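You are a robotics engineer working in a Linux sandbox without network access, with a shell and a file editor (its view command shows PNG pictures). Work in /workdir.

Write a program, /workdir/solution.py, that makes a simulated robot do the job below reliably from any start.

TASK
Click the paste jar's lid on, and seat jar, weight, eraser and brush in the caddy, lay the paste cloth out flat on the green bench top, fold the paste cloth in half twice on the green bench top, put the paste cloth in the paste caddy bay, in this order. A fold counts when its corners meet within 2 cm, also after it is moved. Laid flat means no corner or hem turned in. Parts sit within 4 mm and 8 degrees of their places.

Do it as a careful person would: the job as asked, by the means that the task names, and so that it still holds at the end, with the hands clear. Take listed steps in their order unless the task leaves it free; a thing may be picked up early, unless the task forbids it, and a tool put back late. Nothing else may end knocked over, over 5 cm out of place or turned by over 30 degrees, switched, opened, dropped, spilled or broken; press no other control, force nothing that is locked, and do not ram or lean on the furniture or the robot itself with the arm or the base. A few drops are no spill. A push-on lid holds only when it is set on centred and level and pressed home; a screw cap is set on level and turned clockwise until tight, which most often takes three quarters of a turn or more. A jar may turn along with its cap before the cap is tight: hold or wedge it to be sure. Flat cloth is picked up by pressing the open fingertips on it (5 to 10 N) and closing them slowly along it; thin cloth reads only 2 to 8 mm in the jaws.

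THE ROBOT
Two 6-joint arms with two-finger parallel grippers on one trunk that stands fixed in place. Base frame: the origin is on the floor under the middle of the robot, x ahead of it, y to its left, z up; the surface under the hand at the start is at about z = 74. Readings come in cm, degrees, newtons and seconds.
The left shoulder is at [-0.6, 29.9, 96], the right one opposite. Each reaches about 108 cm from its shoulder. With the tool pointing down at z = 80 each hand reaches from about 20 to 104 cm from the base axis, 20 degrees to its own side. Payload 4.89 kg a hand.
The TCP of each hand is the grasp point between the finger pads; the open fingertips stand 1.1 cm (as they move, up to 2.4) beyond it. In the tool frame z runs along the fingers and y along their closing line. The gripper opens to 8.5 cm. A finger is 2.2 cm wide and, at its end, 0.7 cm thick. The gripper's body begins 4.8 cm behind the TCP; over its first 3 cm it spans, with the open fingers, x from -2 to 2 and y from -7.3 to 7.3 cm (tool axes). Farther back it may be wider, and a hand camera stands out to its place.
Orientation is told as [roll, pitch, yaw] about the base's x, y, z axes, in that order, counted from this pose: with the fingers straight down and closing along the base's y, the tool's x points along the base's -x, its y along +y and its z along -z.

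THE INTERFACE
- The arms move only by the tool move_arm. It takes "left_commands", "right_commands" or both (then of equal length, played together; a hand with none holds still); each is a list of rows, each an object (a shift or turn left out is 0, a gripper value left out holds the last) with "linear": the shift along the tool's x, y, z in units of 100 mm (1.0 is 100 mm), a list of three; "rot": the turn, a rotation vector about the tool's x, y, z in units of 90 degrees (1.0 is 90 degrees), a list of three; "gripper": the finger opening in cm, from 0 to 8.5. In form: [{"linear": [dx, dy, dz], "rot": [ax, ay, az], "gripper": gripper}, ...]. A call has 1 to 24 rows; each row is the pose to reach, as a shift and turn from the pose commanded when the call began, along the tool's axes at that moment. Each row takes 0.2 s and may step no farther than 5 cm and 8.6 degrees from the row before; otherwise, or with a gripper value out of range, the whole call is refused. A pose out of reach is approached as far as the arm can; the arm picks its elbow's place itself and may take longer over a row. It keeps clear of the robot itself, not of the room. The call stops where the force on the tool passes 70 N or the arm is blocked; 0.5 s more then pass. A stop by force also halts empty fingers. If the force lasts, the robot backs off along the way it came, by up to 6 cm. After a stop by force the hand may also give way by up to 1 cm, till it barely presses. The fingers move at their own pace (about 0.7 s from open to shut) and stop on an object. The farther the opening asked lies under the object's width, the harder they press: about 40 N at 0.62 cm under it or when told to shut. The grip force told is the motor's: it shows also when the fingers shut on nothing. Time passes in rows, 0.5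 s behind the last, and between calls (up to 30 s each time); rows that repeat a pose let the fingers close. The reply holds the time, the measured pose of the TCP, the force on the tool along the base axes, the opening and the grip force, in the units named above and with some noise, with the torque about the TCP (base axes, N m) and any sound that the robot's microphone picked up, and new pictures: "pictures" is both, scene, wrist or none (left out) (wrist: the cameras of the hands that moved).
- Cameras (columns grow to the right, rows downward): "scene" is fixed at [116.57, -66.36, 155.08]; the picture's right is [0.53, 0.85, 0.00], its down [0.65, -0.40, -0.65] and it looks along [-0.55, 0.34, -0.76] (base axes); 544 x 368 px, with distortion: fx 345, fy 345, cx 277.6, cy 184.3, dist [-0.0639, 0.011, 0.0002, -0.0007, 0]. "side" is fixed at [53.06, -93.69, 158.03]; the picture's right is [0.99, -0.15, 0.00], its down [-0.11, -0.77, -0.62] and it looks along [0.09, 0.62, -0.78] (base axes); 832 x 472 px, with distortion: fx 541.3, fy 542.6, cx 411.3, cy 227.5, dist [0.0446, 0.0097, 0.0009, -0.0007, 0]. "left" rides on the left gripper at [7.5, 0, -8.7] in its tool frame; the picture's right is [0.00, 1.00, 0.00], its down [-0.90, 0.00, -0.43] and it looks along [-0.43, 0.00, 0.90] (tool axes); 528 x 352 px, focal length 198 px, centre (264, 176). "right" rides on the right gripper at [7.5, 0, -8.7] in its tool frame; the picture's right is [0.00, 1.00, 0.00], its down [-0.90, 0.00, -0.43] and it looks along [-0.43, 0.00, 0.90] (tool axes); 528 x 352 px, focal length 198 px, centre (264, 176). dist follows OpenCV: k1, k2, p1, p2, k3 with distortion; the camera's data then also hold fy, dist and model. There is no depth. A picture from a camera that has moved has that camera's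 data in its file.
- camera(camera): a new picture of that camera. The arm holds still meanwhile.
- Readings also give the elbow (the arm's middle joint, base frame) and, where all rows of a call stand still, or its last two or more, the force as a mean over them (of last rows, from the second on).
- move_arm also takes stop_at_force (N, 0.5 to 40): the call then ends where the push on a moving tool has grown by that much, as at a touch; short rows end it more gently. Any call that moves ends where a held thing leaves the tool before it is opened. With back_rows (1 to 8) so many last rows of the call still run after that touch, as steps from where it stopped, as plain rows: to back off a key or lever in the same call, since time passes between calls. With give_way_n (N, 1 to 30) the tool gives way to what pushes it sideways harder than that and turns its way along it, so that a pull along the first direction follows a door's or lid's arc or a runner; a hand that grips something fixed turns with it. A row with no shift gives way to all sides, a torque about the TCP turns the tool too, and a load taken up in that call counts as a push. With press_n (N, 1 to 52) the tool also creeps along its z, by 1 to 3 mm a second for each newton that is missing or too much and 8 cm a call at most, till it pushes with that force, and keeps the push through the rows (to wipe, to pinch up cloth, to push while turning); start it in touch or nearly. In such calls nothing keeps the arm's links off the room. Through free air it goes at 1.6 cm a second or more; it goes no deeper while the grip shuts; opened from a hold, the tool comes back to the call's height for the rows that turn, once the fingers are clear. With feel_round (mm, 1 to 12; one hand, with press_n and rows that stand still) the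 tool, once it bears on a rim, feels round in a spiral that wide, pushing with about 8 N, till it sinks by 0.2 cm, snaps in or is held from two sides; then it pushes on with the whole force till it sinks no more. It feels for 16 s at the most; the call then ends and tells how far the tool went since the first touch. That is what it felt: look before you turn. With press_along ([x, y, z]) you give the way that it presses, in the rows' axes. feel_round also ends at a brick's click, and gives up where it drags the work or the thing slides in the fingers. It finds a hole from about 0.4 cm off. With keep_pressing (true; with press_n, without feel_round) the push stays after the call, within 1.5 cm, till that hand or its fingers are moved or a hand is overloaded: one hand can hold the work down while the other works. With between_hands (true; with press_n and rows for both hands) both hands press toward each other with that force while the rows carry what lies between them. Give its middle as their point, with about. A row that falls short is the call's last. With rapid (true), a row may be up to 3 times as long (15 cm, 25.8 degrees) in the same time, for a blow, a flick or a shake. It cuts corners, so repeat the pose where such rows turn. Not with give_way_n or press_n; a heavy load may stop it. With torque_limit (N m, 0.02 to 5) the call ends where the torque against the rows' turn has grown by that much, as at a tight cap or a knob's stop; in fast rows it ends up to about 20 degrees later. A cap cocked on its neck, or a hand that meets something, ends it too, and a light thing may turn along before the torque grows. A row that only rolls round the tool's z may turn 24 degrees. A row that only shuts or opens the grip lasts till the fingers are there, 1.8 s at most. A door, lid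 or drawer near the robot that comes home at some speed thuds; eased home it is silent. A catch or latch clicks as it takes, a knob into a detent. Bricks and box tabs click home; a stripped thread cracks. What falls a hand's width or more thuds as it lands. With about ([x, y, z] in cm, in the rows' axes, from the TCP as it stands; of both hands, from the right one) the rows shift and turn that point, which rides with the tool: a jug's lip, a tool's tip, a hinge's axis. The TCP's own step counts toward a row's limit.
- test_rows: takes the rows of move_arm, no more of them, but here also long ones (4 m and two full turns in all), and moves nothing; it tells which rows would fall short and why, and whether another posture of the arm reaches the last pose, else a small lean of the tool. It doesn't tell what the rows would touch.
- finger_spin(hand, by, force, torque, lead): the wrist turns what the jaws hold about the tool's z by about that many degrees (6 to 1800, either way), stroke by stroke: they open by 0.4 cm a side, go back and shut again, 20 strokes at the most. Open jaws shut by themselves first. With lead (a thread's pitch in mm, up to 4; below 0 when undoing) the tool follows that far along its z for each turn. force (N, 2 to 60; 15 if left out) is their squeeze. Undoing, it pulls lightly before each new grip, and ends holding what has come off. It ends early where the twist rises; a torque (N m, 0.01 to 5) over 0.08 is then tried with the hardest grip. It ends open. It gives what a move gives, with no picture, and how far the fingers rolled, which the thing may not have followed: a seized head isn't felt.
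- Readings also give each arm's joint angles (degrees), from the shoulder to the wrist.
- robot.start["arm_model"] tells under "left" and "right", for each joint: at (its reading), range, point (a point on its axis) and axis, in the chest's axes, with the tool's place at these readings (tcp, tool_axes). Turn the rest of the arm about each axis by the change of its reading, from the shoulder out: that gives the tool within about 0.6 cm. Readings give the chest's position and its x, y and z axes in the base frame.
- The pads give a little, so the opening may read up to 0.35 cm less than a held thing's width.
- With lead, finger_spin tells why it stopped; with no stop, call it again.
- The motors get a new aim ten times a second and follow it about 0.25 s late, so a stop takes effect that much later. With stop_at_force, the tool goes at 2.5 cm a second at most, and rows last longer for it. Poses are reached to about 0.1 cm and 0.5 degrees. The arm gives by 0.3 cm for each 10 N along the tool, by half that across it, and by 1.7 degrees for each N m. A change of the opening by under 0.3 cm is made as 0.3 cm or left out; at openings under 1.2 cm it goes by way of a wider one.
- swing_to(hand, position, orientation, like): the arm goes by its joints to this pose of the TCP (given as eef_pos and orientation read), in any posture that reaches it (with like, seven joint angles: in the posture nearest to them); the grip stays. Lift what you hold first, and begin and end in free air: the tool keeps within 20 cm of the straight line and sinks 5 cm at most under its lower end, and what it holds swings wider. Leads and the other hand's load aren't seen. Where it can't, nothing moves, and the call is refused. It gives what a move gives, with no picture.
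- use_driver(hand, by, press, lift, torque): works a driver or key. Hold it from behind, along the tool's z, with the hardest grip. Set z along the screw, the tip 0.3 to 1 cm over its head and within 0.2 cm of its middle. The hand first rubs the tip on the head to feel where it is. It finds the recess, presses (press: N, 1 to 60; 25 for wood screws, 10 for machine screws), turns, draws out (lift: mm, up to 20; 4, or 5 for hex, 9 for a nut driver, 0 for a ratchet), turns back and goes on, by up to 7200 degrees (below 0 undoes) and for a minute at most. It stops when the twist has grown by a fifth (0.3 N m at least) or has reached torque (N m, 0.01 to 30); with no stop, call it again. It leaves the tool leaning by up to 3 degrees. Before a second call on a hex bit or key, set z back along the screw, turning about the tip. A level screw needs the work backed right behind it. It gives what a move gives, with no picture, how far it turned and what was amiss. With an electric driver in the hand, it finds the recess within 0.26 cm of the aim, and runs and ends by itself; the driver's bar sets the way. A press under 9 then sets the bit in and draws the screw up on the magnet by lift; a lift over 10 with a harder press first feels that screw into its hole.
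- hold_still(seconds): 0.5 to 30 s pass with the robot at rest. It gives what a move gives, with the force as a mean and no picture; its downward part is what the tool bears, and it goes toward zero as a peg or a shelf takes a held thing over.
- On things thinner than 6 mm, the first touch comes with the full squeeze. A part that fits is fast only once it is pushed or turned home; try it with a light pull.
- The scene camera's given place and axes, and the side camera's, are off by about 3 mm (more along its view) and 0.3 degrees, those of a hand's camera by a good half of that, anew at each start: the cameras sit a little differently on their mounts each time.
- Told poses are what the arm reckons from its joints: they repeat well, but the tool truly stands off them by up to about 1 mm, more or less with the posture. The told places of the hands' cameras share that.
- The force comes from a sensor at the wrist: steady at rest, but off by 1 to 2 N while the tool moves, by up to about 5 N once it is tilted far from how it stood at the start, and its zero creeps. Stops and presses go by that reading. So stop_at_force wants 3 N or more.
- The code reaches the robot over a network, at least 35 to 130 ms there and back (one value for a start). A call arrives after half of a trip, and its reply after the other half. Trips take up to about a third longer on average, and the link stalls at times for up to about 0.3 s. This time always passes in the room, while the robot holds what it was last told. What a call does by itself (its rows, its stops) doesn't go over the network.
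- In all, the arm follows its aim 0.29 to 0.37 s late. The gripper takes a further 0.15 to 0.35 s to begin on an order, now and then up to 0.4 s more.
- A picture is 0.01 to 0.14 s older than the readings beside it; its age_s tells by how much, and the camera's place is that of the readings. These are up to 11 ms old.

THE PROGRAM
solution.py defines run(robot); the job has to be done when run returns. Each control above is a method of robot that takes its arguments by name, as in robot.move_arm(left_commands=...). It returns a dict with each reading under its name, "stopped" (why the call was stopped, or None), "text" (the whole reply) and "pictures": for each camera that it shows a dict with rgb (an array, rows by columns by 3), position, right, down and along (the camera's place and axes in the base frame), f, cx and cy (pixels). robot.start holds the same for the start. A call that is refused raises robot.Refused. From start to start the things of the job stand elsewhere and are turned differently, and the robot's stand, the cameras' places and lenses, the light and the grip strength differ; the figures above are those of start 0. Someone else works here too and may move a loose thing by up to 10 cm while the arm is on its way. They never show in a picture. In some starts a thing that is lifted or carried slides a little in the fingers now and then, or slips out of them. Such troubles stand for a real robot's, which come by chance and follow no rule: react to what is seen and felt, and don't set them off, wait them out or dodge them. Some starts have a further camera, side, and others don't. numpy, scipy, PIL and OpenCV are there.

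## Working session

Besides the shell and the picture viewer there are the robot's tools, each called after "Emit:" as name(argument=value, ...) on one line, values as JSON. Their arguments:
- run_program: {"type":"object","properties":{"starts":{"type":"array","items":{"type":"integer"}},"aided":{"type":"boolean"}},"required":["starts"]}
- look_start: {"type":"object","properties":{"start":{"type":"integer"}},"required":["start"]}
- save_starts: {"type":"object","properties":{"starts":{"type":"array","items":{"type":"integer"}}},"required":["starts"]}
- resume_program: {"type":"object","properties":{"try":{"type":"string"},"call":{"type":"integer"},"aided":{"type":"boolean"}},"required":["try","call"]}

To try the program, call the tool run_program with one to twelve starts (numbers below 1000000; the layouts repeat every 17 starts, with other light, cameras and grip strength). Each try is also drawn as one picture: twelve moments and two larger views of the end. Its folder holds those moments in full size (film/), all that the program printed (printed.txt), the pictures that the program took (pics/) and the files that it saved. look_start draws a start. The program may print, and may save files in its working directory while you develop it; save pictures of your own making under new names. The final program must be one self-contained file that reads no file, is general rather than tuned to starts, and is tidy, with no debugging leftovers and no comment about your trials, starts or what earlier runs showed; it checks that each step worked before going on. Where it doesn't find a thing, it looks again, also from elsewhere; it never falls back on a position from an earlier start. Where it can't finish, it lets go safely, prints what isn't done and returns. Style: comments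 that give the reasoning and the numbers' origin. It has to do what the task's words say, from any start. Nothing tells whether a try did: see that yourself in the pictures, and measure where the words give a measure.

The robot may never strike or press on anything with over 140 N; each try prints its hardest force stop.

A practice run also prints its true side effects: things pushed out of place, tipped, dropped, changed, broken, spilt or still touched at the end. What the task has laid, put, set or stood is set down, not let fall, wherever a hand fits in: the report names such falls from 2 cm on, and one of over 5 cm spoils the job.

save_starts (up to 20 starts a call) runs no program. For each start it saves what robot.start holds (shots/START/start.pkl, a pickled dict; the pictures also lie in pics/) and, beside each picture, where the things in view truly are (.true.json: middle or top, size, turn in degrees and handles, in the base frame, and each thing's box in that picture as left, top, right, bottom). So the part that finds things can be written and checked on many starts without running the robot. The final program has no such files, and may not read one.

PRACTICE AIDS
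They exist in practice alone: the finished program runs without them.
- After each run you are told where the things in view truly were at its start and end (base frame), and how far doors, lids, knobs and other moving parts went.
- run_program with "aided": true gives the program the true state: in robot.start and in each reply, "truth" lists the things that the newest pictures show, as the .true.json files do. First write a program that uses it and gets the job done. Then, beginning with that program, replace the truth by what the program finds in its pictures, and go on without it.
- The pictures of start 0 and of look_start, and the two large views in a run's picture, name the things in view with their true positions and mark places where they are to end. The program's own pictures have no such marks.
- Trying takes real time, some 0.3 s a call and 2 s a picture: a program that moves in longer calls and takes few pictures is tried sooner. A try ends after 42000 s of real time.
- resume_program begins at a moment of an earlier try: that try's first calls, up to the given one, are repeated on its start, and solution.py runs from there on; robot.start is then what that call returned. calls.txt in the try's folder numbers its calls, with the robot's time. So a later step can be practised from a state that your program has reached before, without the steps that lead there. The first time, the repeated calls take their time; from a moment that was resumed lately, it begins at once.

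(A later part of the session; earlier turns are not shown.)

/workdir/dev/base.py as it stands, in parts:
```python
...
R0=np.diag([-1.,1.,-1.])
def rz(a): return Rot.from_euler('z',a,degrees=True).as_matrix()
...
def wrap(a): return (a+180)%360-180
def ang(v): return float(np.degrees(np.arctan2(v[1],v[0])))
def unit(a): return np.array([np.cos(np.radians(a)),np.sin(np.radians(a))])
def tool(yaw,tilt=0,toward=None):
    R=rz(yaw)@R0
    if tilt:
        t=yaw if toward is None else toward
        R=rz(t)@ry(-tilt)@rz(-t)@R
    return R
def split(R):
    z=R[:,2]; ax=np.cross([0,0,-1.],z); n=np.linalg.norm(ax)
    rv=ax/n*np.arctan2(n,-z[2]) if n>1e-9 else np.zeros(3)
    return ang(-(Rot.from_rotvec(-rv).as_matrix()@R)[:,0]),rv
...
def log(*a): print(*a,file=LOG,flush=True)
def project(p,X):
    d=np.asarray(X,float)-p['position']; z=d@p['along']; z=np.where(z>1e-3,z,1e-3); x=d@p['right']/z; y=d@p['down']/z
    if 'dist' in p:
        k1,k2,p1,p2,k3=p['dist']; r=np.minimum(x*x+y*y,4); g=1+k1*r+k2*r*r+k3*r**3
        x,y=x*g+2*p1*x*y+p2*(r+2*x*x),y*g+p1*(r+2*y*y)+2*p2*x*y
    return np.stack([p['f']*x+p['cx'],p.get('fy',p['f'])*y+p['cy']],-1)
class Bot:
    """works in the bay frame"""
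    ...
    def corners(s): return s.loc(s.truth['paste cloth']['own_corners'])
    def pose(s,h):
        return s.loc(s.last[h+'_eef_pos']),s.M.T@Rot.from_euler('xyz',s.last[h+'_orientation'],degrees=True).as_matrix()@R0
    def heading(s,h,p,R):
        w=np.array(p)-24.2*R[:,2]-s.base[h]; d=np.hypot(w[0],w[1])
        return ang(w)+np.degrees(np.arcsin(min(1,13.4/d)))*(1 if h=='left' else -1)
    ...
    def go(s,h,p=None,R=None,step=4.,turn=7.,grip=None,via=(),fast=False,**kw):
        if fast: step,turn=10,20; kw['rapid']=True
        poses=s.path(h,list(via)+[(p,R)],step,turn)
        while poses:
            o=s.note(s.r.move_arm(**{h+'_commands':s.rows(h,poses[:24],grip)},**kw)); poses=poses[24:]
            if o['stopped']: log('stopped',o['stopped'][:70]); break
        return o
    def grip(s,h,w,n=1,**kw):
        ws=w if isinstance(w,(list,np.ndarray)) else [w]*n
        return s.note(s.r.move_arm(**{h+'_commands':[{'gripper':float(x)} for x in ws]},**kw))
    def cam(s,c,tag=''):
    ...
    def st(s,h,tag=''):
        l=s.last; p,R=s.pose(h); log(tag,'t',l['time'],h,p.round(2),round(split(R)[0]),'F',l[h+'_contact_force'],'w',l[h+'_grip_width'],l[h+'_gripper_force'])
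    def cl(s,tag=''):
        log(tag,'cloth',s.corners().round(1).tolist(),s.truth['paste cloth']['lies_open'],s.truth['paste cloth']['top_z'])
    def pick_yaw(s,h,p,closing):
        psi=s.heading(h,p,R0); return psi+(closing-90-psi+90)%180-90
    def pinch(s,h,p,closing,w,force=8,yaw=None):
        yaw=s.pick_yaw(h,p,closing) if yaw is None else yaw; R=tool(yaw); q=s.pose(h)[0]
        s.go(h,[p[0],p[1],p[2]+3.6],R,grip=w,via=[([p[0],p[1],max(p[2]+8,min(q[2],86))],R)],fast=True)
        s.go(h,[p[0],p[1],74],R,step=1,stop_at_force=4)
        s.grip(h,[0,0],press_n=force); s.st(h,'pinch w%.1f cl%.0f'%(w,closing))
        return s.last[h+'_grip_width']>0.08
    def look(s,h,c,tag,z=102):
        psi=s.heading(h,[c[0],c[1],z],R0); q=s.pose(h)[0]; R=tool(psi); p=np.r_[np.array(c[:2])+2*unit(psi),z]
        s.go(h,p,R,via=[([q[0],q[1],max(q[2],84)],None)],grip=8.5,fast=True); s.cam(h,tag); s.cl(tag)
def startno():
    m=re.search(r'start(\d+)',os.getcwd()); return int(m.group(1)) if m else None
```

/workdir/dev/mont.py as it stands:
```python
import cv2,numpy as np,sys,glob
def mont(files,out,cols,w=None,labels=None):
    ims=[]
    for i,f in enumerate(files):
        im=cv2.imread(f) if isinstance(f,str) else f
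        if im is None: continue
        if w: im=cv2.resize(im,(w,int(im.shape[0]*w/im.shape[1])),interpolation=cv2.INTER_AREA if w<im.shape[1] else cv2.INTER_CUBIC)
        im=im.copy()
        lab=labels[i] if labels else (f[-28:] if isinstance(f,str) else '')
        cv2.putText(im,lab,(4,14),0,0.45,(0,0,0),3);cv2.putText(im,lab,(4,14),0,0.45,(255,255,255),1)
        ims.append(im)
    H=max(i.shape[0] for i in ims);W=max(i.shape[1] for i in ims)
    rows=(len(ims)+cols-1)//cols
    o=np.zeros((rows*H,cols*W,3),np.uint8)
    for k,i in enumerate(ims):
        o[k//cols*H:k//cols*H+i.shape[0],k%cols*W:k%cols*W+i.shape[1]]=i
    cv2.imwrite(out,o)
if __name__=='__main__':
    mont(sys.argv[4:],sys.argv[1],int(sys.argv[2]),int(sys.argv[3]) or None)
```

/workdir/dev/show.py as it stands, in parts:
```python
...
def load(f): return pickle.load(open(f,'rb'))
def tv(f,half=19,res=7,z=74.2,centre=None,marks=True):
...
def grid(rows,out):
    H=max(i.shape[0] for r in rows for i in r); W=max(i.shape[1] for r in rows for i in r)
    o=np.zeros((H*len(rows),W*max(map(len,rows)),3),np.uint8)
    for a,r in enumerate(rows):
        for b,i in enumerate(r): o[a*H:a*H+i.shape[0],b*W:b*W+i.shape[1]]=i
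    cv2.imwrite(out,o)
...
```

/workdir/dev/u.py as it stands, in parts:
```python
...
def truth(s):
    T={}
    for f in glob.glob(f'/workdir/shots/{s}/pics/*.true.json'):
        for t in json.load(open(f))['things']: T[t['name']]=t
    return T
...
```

View /workdir/dev/m1.png

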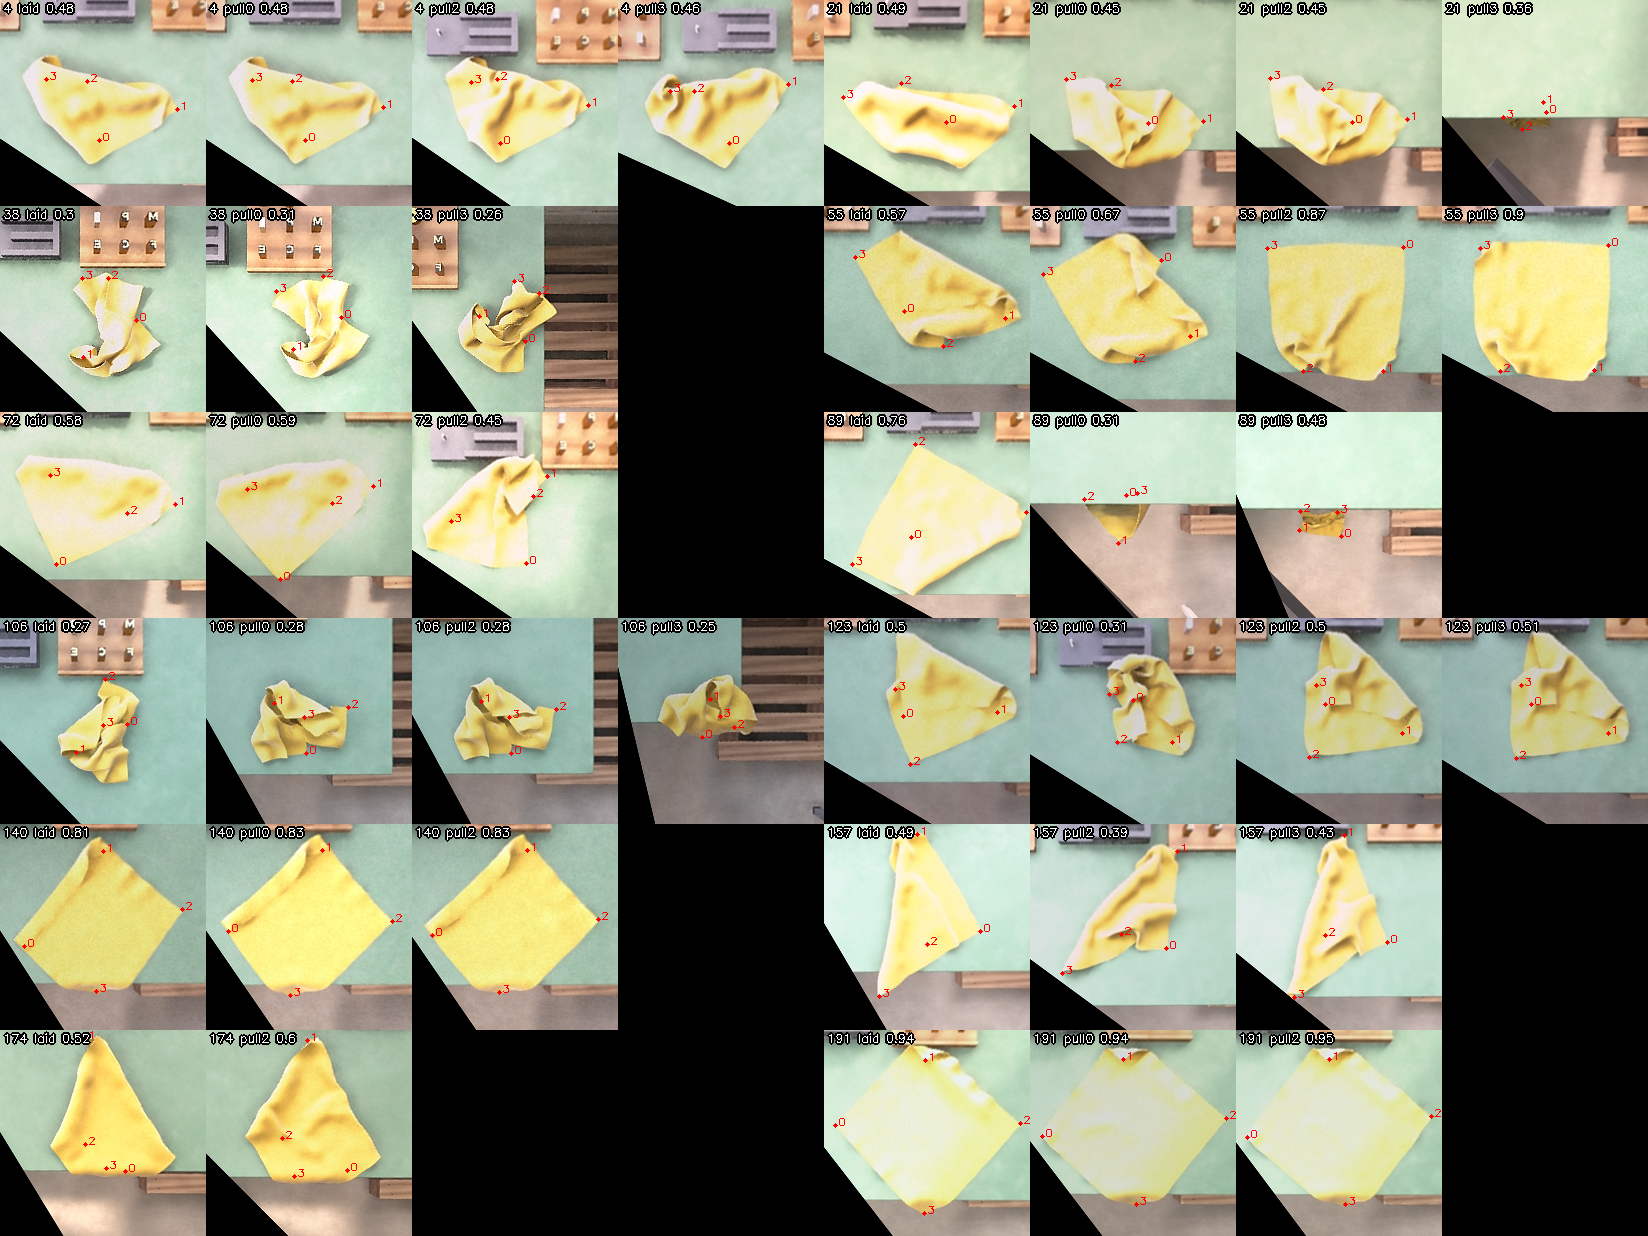

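```bash
cd /workdir/dev; python3 - <<'E'
from show import *
ims=[]
for s,tags in((191,('hang','held','laid')),(140,('hang','held','laid')),(174,('hang','held','laid')),(55,('laid','pull0','pull3'))):
    for t in tags:
        f=glob.glob(f'/workdir/runs/004_start{s}/p*_{t}.pkl')[0]; p=load(f)
        im=p['rgb'][:,:,::-1].copy()
        for i,q in enumerate(project(p,p['corners'])): cv2.putText(im,str(i),tuple(int(v) for v in q),0,.4,(0,0,255),1)
        im=im[:260,100:428]
        ims.append(cv2.resize(im,None,fx=1.25,fy=1.25,interpolation=cv2.INTER_CUBIC))
grid([ims[0::3],ims[1::3],ims[2::3]],'m1.png')
E
grep -h "pinch" /workdir/runs/004*/log.txt | awk '{print $2,$(NF-3),$(NF-1),$NF}' | tr '\n' ';'; grep -h stopped /workdir/runs/004*/log.txt | cut -c28- | sort | uniq -c; grep -v "stopped.*force" /workdir/runs/004_start38/log.txt | head -8; cat /workdir/runs/004_start191/calls.txt | head -14 | tr '\n' ';'
```

```text
w2.5 9.5] 0.37 3.4;w3.5 7.5] 0.24 27.9;w3.5 7.0] 0.0 21.6;w3.5 7.7] 0.68 3.9;w2.5 7.3] 0.18 40.9;w3.5 2.3] 0.3 13.1;w3.5 8.2] 0.15 41.1;w3.5 7.2] 0.0 32.8;w2.5 8.3] 0.21 43.5;w3.5 4.2] 0.15 44.1;w3.5 9.1] 0.0 35.8;w2.5 8.6] 0.19 20.9;w3.5 8.8] 0.37 25.6;w3.5 8.6] 0.28 25.9;w2.5 9.2] 0.29 9.7;w3.5 2.6] 0.29 22.4;w2.5 9.3] 0.2 39.6;w3.5 2.2] 0.17 39.8;w3.5 7.8] 0.0 28.1;w2.5 9.7] 0.21 26.9;w3.5 3.9] 0.21 26.9;w3.5 1.6] 0.0 0.7;w3.5 1.5] 0.23 26.9;w2.5 9.6] 0.21 31.9;w3.5 7.7] 0.27 14.2;w3.5 7.9] 0.32 4.9;w2.5 7.0] 0.26 10.8;w3.5 2.2] 0.0 22.8;w3.5 6.0] 0.29 27.5;w3.5 8.1] 0.29 4.2;w2.5 8.0] 0.19 20.9;w3.5 8.0] 0.65 3.5;w3.5 9.0] 0.27 24.4;w3.5 7.0] 0.24 23.8;w2.5 6.8] 0.24 17.0;w3.5 34.2] 0.12 41.7;w3.5 8.1] 0.24 18.0;w2.5 8.6] 0.19 25.4;w3.5 1.5] 0.24 25.0;w3.5 6.2] 0.0 20.4;     40 ight hand): the force on the tool changed by as muc
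variant 2
pinch w2.5 cl52 t 5.6 right [ -2.27 -41.26  76.93] -38 F [-0.9, 0.7, 9.6] w 0.21 31.9
hang cloth [[-16.3, -48.5, 89.2], [-16.1, -49.2, 107.3], [-20.9, -43.4, 88.2], [-19.2, -56.1, 78.9]] 0.19 110.5
laid cloth [[-13.1, -100.1, 74.3], [-19.6, -90.3, 76.4], [-5.7, -94.8, 75.2], [-5.3, -90.0, 74.4]] 0.3 78.6
pinch w3.5 cl86 t 44.8 right [-12.99 -98.56  76.71] -4 F [1.3, -0.4, 7.7] w 0.27 14.2
pull0 cloth [[-11.7, -106.9, 74.5], [-17.4, -98.0, 76.5], [-4.1, -103.7, 74.1], [-6.9, -95.0, 74.5]] 0.31 78.0
skip 2
pinch w3.5 cl-96 t 59.1 right [ -7.02 -96.6   76.56] -6 F [-1.3, 0.4, 7.9] w 0.32 4.9
1 2.0 s move_arm;2 3.5 s move_arm;3 5.9 s move_arm;4 8.4 s move_arm;5 12.2 s move_arm;6 14.2 s move_arm;7 14.2 s camera;8 20.8 s move_arm;9 22.4 s move_arm;10 22.5 s camera;11 24.0 s move_arm;12 25.8 s move_arm;13 25.9 s camera;14 29.1 s move_arm;
```

View /workdir/dev/m1.png

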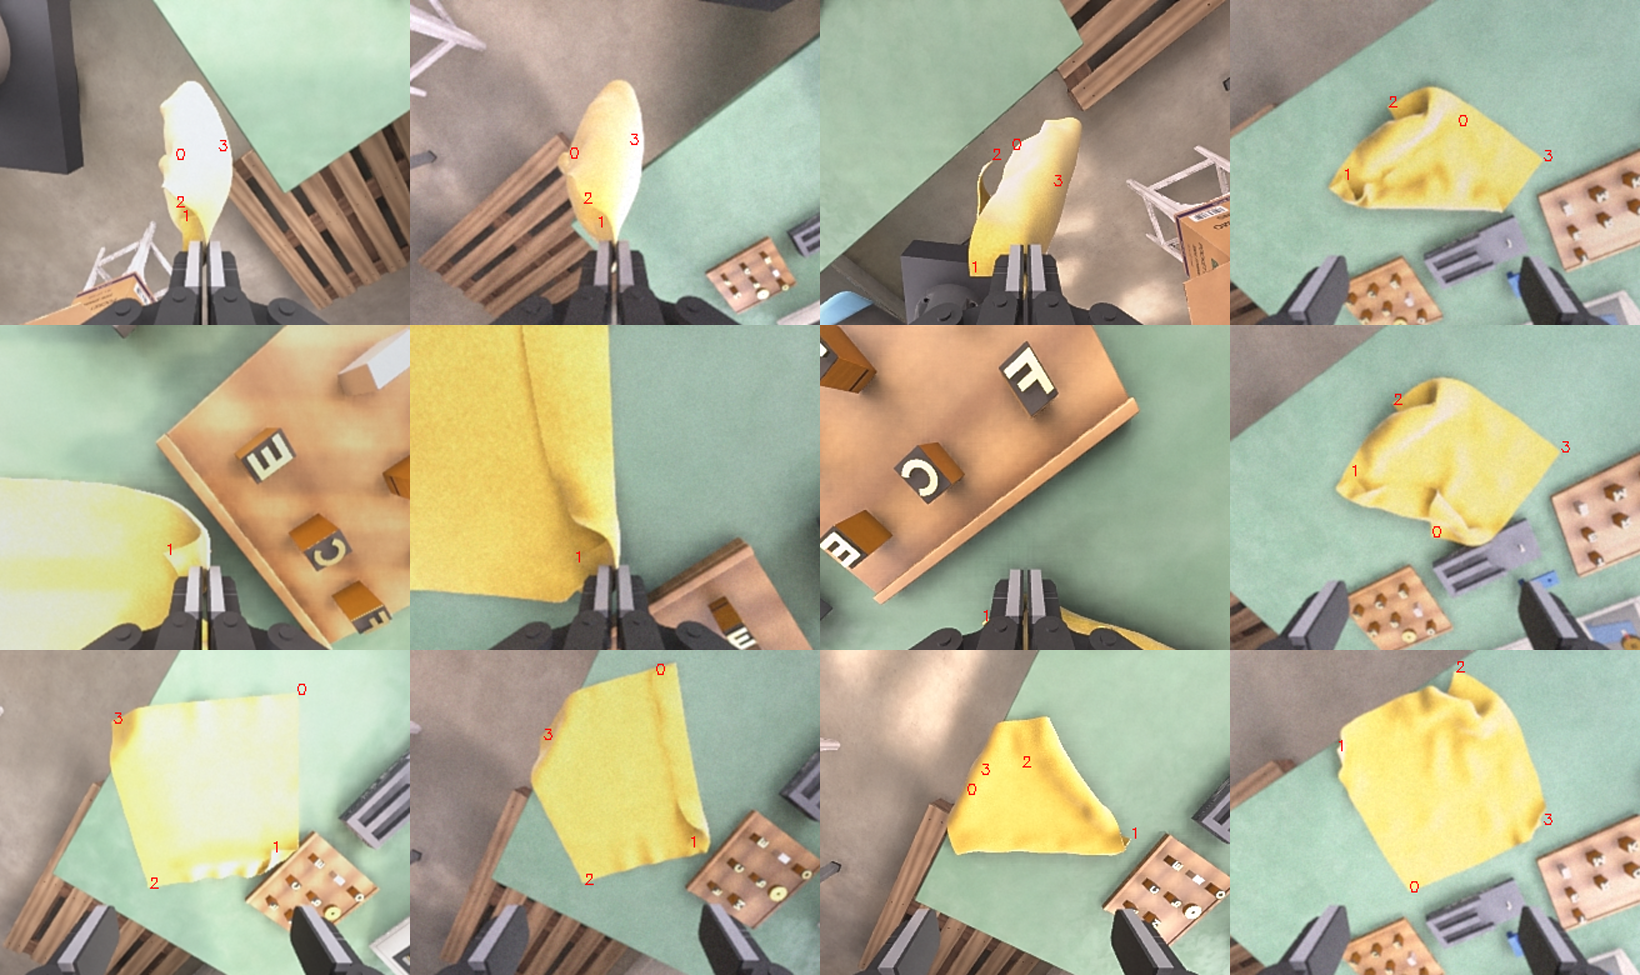

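```bash
cd /workdir
cat >> dev/base.py <<'E'
TIP=lambda w: np.interp(w,[0,3,5,7,8.5],[2.4,2.35,2.15,1.7,1.1])
def slide(b,h,p,yaw,w,moves,force=4,z=74.2):
    R=tool(yaw); q=b.pose(h)[0]
    b.go(h,[p[0],p[1],z+TIP(w)+1.2],R,grip=w,via=[([p[0],p[1],max(81,min(q[2],86))],R)],fast=True)
    b.go(h,[p[0],p[1],73],R,step=1,stop_at_force=3); b.st(h,'touch'); zz=b.pose(h)[0][2]
    pts=[(np.r_[m[0],m[1],zz],tool(m[2])) for m in moves]
    b.go(h,*pts[-1],via=pts[:-1],step=1.5,turn=5,press_n=force); b.st(h,'slid')
E
cat > dev/e1.py <<'E'
def run(robot):
    b=Bot(robot,((95.5,-31.7),-45)); t0=time.time(); h='right'
    c=b.corners(); m=c.mean(0); b.cl('start')
    # sweep the tip
    u=unit(ang(c[1]-c[3]))
    p=c[1][:2]
    slide(b,h,p,b.pick_yaw(h,c[1],ang(u)),0,[(*(p+2.5*u),b.pick_yaw(h,c[1],ang(u)))],force=2,z=75)
    b.look(h,m,'sweep')
    c=b.corners(); m=(c[0]+c[2])[:2]/2; a=ang(c[2]-c[0]); y=b.pick_yaw(h,c[1],a)
    slide(b,h,m,y,8.5,[(m[0],m[1],y+20),(-17.5,m[1]+2,y+45)],force=4)
    b.look(h,b.corners().mean(0),'turn')
    c=b.corners(); m=c.mean(0)[:2]+[0,7]; y=b.pick_yaw(h,c[1],0)
    slide(b,h,m,y,8.5,[(m[0],m[1]+10,y)],force=4)
    b.look(h,b.corners().mean(0),'slide')
    print(time.time()-t0)
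E
cat dev/base.py dev/e1.py > solution.py
```

```text
(no output)
```

Emit:
resume_program(try="runs/004_start191", call=13, aided=true)

```text
start 191: the program ran to its end; ended at 49 s after 15 calls; force stops 0; side effects: none; picture: runs/005_start191/film.png
truly, at the start (base frame, cm): paste jar middle [83.3, -10.4, 76.4], turned -155.0 degrees; brass weight middle [56.5, -38.2, 76.1], turned 136.0 degrees; eraser middle [66.4, -36.8, 75.4], turned 37.0 degrees; paste brush middle [72.5, -20.8, 74.6], turned -45.0 degrees; jar lid middle [72.3, -29.7, 74.6], turned 164.0 degrees; paste cloth middle [73.1, -58.6, 75.9], its own corners [[73.3, -50.8, 74.5], [61.4, -59.7, 74.5], [67.0, -64.0, 76.9], [80.1, -61.7, 74.1]], 38% lying open; green bench top top [66.5, -72.1, 74.0], turned -135.0 degrees; paste caddy bay top [95.5, -31.7, 74.8], turned -135.0 degrees; letter m block middle [54.9, -71.9, 76.0], turned -135.0 degrees; letter k block middle [58.3, -68.5, 76.0], turned -135.0 degrees; type spacer middle [51.5, -75.3, 75.8], turned -135.0 degrees; letter r block middle [58.3, -75.3, 76.0], turned -135.0 degrees; letter o block middle [61.7, -71.9, 76.0], turned -135.0 degrees; letter e block middle [54.9, -78.7, 76.0], turned -135.0 degrees; type board middle [58.3, -75.3, 74.6], turned -135.0 degrees; letter t block middle [58.3, -82.1, 76.0], turned -135.0 degrees
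truly, at the end (base frame, cm): paste jar middle [83.3, -10.4, 76.4], turned -155.0 degrees; brass weight middle [56.5, -38.2, 76.1], turned 136.0 degrees; eraser middle [66.4, -36.8, 75.4], turned 37.0 degrees; paste brush middle [72.5, -20.8, 74.6], turned -45.0 degrees; jar lid middle [72.3, -29.7, 74.6], turned 164.0 degrees; paste cloth middle [23.6, -78.7, 74.1], its own corners [[25.5, -61.5, 74.1], [35.0, -79.6, 75.3], [21.8, -96.2, 74.3], [5.7, -77.0, 74.2]], 97% lying open; green bench top top [66.5, -72.1, 74.0], turned -135.0 degrees; paste caddy bay top [95.5, -31.7, 74.8], turned -135.0 degrees; letter e block middle [30.3, -97.1, 76.0], turned -135.0 degrees; letter c block middle [26.9, -100.5, 76.0], turned -135.0 degrees; type chase middle [41.8, -87.6, 75.5], turned -135.0 degrees; type spacer middle [33.7, -100.5, 75.8], turned -135.0 degrees; letter f block middle [23.5, -103.9, 76.0], turned -135.0 degrees; letter p block middle [30.3, -103.9, 76.0], turned -135.0 degrees; type board middle [30.3, -103.9, 74.6], turned -135.0 degrees; letter m block middle [26.9, -107.3, 76.0], turned -135.0 degrees
truly, parts that move: second right window handle turns from 0 (shut) to 90 (open) degrees: 0 at the start, 0 to 0 on the way, 0 at the end
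144.69342708587646
```

```bash
cd /workdir; D=$(ls -d runs/* | tail -1); echo $D; grep -v "stopped.*force" $D/log.txt; cd dev; python3 -c "
from show import *
grid([[tv(f,res=12) for f in sorted(glob.glob('/workdir/$D/p*.pkl'))]],'m1.png')"
```

```text
runs/005_start191
start cloth [[-18.2, -79.0, 74.1], [-6.9, -95.4, 75.8], [-17.9, -113.2, 74.3], [-35.3, -95.8, 71.6]] 0.94 75.9
touch t 29.9 right [ -6.84 -95.43  76.58] -89 F [-0.5, -0.2, 2.2] w 0.0 30.9
slid t 31.0 right [ -4.45 -95.35  76.62] -89 F [-1.8, 1.3, 2.9] w 0.0 31.1
sweep cloth [[-16.1, -78.8, 74.1], [-5.9, -95.5, 74.2], [-16.0, -113.1, 74.3], [-33.9, -95.7, 74.1]] 0.94 76.6
touch t 36.0 right [-16.02 -96.07  75.21] 0 F [-0.6, -0.7, 2.5] w 8.53 0.8
slid t 38.8 right [-17.56 -93.9   75.22] 45 F [0.2, -1.3, 3.7] w 8.53 0.9
turn cloth [[-28.4, -80.4, 74.1], [-9.1, -86.3, 75.3], [-6.2, -106.9, 74.3], [-31.5, -105.1, 74.2]] 0.96 75.4
touch t 44.9 right [-18.79 -87.64  75.21] -90 F [0.3, -0.6, 2.2] w 8.53 0.7
slid t 47.1 right [-18.79 -77.7   75.21] -90 F [-0.4, -1.0, 3.5] w 8.53 0.8
slide cloth [[-28.4, -70.6, 74.1], [-8.9, -76.7, 75.3], [-6.5, -97.7, 74.3], [-31.5, -95.5, 74.2]] 0.97 75.4
```

View /workdir/dev/m1.png

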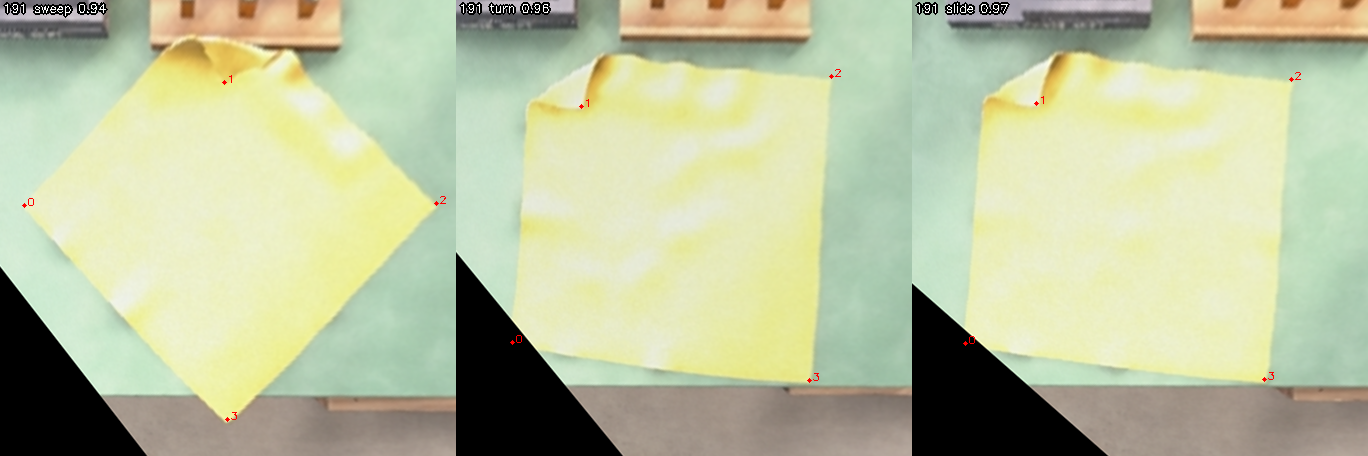

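```bash
cd /workdir
cat >> dev/base.py <<'E'
def sqfit(c,skip=None):
    idx=[i for i in range(4) if i!=skip]
    best=None
    for sg in(1,-1):
        T=np.array([unit(sg*90*i)*17.68 for i in range(4)]); A=T[idx]-T[idx].mean(0); B=c[idx,:2]-c[idx,:2].mean(0)
        a=np.degrees(np.arctan2((A[:,0]*B[:,1]-A[:,1]*B[:,0]).sum(),(A*B).sum())); Rm=rz(a)[:2,:2]
        m=c[idx,:2].mean(0)-Rm@T[idx].mean(0); Q=T@Rm.T+m; e=np.linalg.norm(Q-c[:,:2],axis=1)
        if best is None or e[idx].max()<best[0]: best=(e[idx].max(),m,a,Q,e)
    return best
def shove(b,h,m,to,turn,tag=None,at=None):
    at=m if at is None else at
    psi=b.heading(h,np.r_[at,76],R0); y=psi-turn/2
    end=to+rz(turn)[:2,:2]@(at-m)
    slide(b,h,at,y,8.5,[(*((at+end)/2),y+turn/2),(*end,y+turn)])
    if tag: b.look(h,to,tag)
def fold(b,h,p0,p1,across,hgt,tilt,w,tag,z=74.2,over=0):
    d=p1-p0; D=np.linalg.norm(d); u=d/D; a=ang(u); cl=a if across else a+90
    for k in range(3):
        if b.pinch(h,np.r_[p0+u*.3*k,z],cl,w+.4*k): break
        b.go(h,np.r_[p0,80],grip=w)
    yaw=split(b.pose(h)[1])[0]; pts=[]
    for t in np.linspace(0,1,15)[1:]:
        s=(1-np.cos(np.pi*t))/2; R=tool(yaw,tilt*s,a+180)
        tip=np.r_[p0+u*(D+over)*s,74.3+hgt*np.sin(np.pi*t)+s*(z-74+.7+1.1*np.sin(np.radians(tilt)))]
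        pts.append((tip-2.4*R[:,2],R))
    b.go(h,*pts[-1],via=pts[:-1],step=3); b.cam(h,tag+'held'); b.cl(tag+'held')
    b.grip(h,2.5,2); p,R=b.pose(h); b.go(h,p-4*R[:,2]+[0,0,1],R)
E
cat > dev/e1.py <<'E'
def run(robot):
    b=Bot(robot); t0=time.time(); h='right'; k=startno()//17%12
    log('variant',k)
    c=b.corners(); p=c[1]+[2.0,2.6,0]
    for w in(2.5,3.5,4.5):
        if b.pinch(h,p,52,w,yaw=-38): break
        b.go(h,p+[0,0,7],grip=w)
    R=tool(-128+[0,20,-20][k%3])
    b.go(h,[-39,-100,112],R,via=[([p[0],p[1],112],None),([-17,-95,112],R)],step=4.8)
    b.go(h,[-9,-93,77.5],via=[([-39,-100,79],None),([-30,-98,78],None)],step=3)
    b.grip(h,3,2); b.look(h,b.corners().mean(0),'laid')
    goal=np.array([-17.3,-92])
    for it in range(3):
        c=b.corners(); f=min((sqfit(c,i) for i in range(4)),key=lambda f:f[0]); _,m,a,Q,e=f; i=e.argmax(); log('fit',e.round(1))
        if e[i]<1.5 and b.truth['paste cloth']['lies_open']>.96: break
        if e[i]<1.5: break
        turn=wrap(180-ang(Q[i]-m))
        if it==0 and k%2:
            # no-press sweep
            shove(b,h,m,goal,(45-a+45)%90-45,'turned')
            c=b.corners(); _,m,a,Q,e=sqfit(c,i); u=unit(ang(Q[i]-m)); s=c[i][:2]-2.5*u; R=tool(b.pick_yaw(h,c[i],ang(u)))
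            b.go(h,np.r_[s,77.0],R,grip=0,via=[(np.r_[s,81],R)],fast=True)
            b.go(h,np.r_[Q[i],79],via=[(np.r_[Q[i]-2.5*u,77.1],None)],step=2); b.look(h,m,'swept'); continue
        psi=b.heading(h,np.r_[m,76],R0); y=psi-turn/2
        slide(b,h,m,y,8.5,[(-20,-92,y+turn/2),(-22,-92,y+turn*1.05),(-27,-92,y+turn*1.05),(-14,-92,y+turn*1.05),(-17.3,-92,y+turn*1.05+45)])
        b.look(h,goal,'hung')
    for it in range(2):
        c=b.corners(); _,m,a,Q,e=min((sqfit(c,i) for i in range(4)),key=lambda f:f[0]); turn=(45-a+45)%90-45
        if abs(turn)<2 and abs(m[0]-goal[0])<.6: break
        shove(b,h,m,goal,turn*1.08,'aligned')
    c=b.corners(); _,m,a,Q,e=min((sqfit(c,i) for i in range(4)),key=lambda f:f[0]); a=(a-45+45)%90-45; ux,uy=unit(a),unit(a+90)
    across=k//6; hgt=[5,8,11][k%3]; tilt=[0,45][k//3%2]; ins=2.0 if across else 1.5
    log('fold',across,hgt,tilt)
    fold(b,h,m-uy*(12.5-ins),m+uy*(12.5-ins),across,hgt,tilt,3,'f1'); m=m+uy*6.2; b.look(h,m,'f1',z=97)
    fold(b,h,m+ux*(12.5-ins),m-ux*(12.5-ins),across,hgt,tilt,3,'f2',z=74.6); m=m-ux*6.2; b.look(h,m,'f2',z=97)
    print(time.time()-t0)
E
cat dev/base.py dev/e1.py > solution.py
```

```text
(no output)
```

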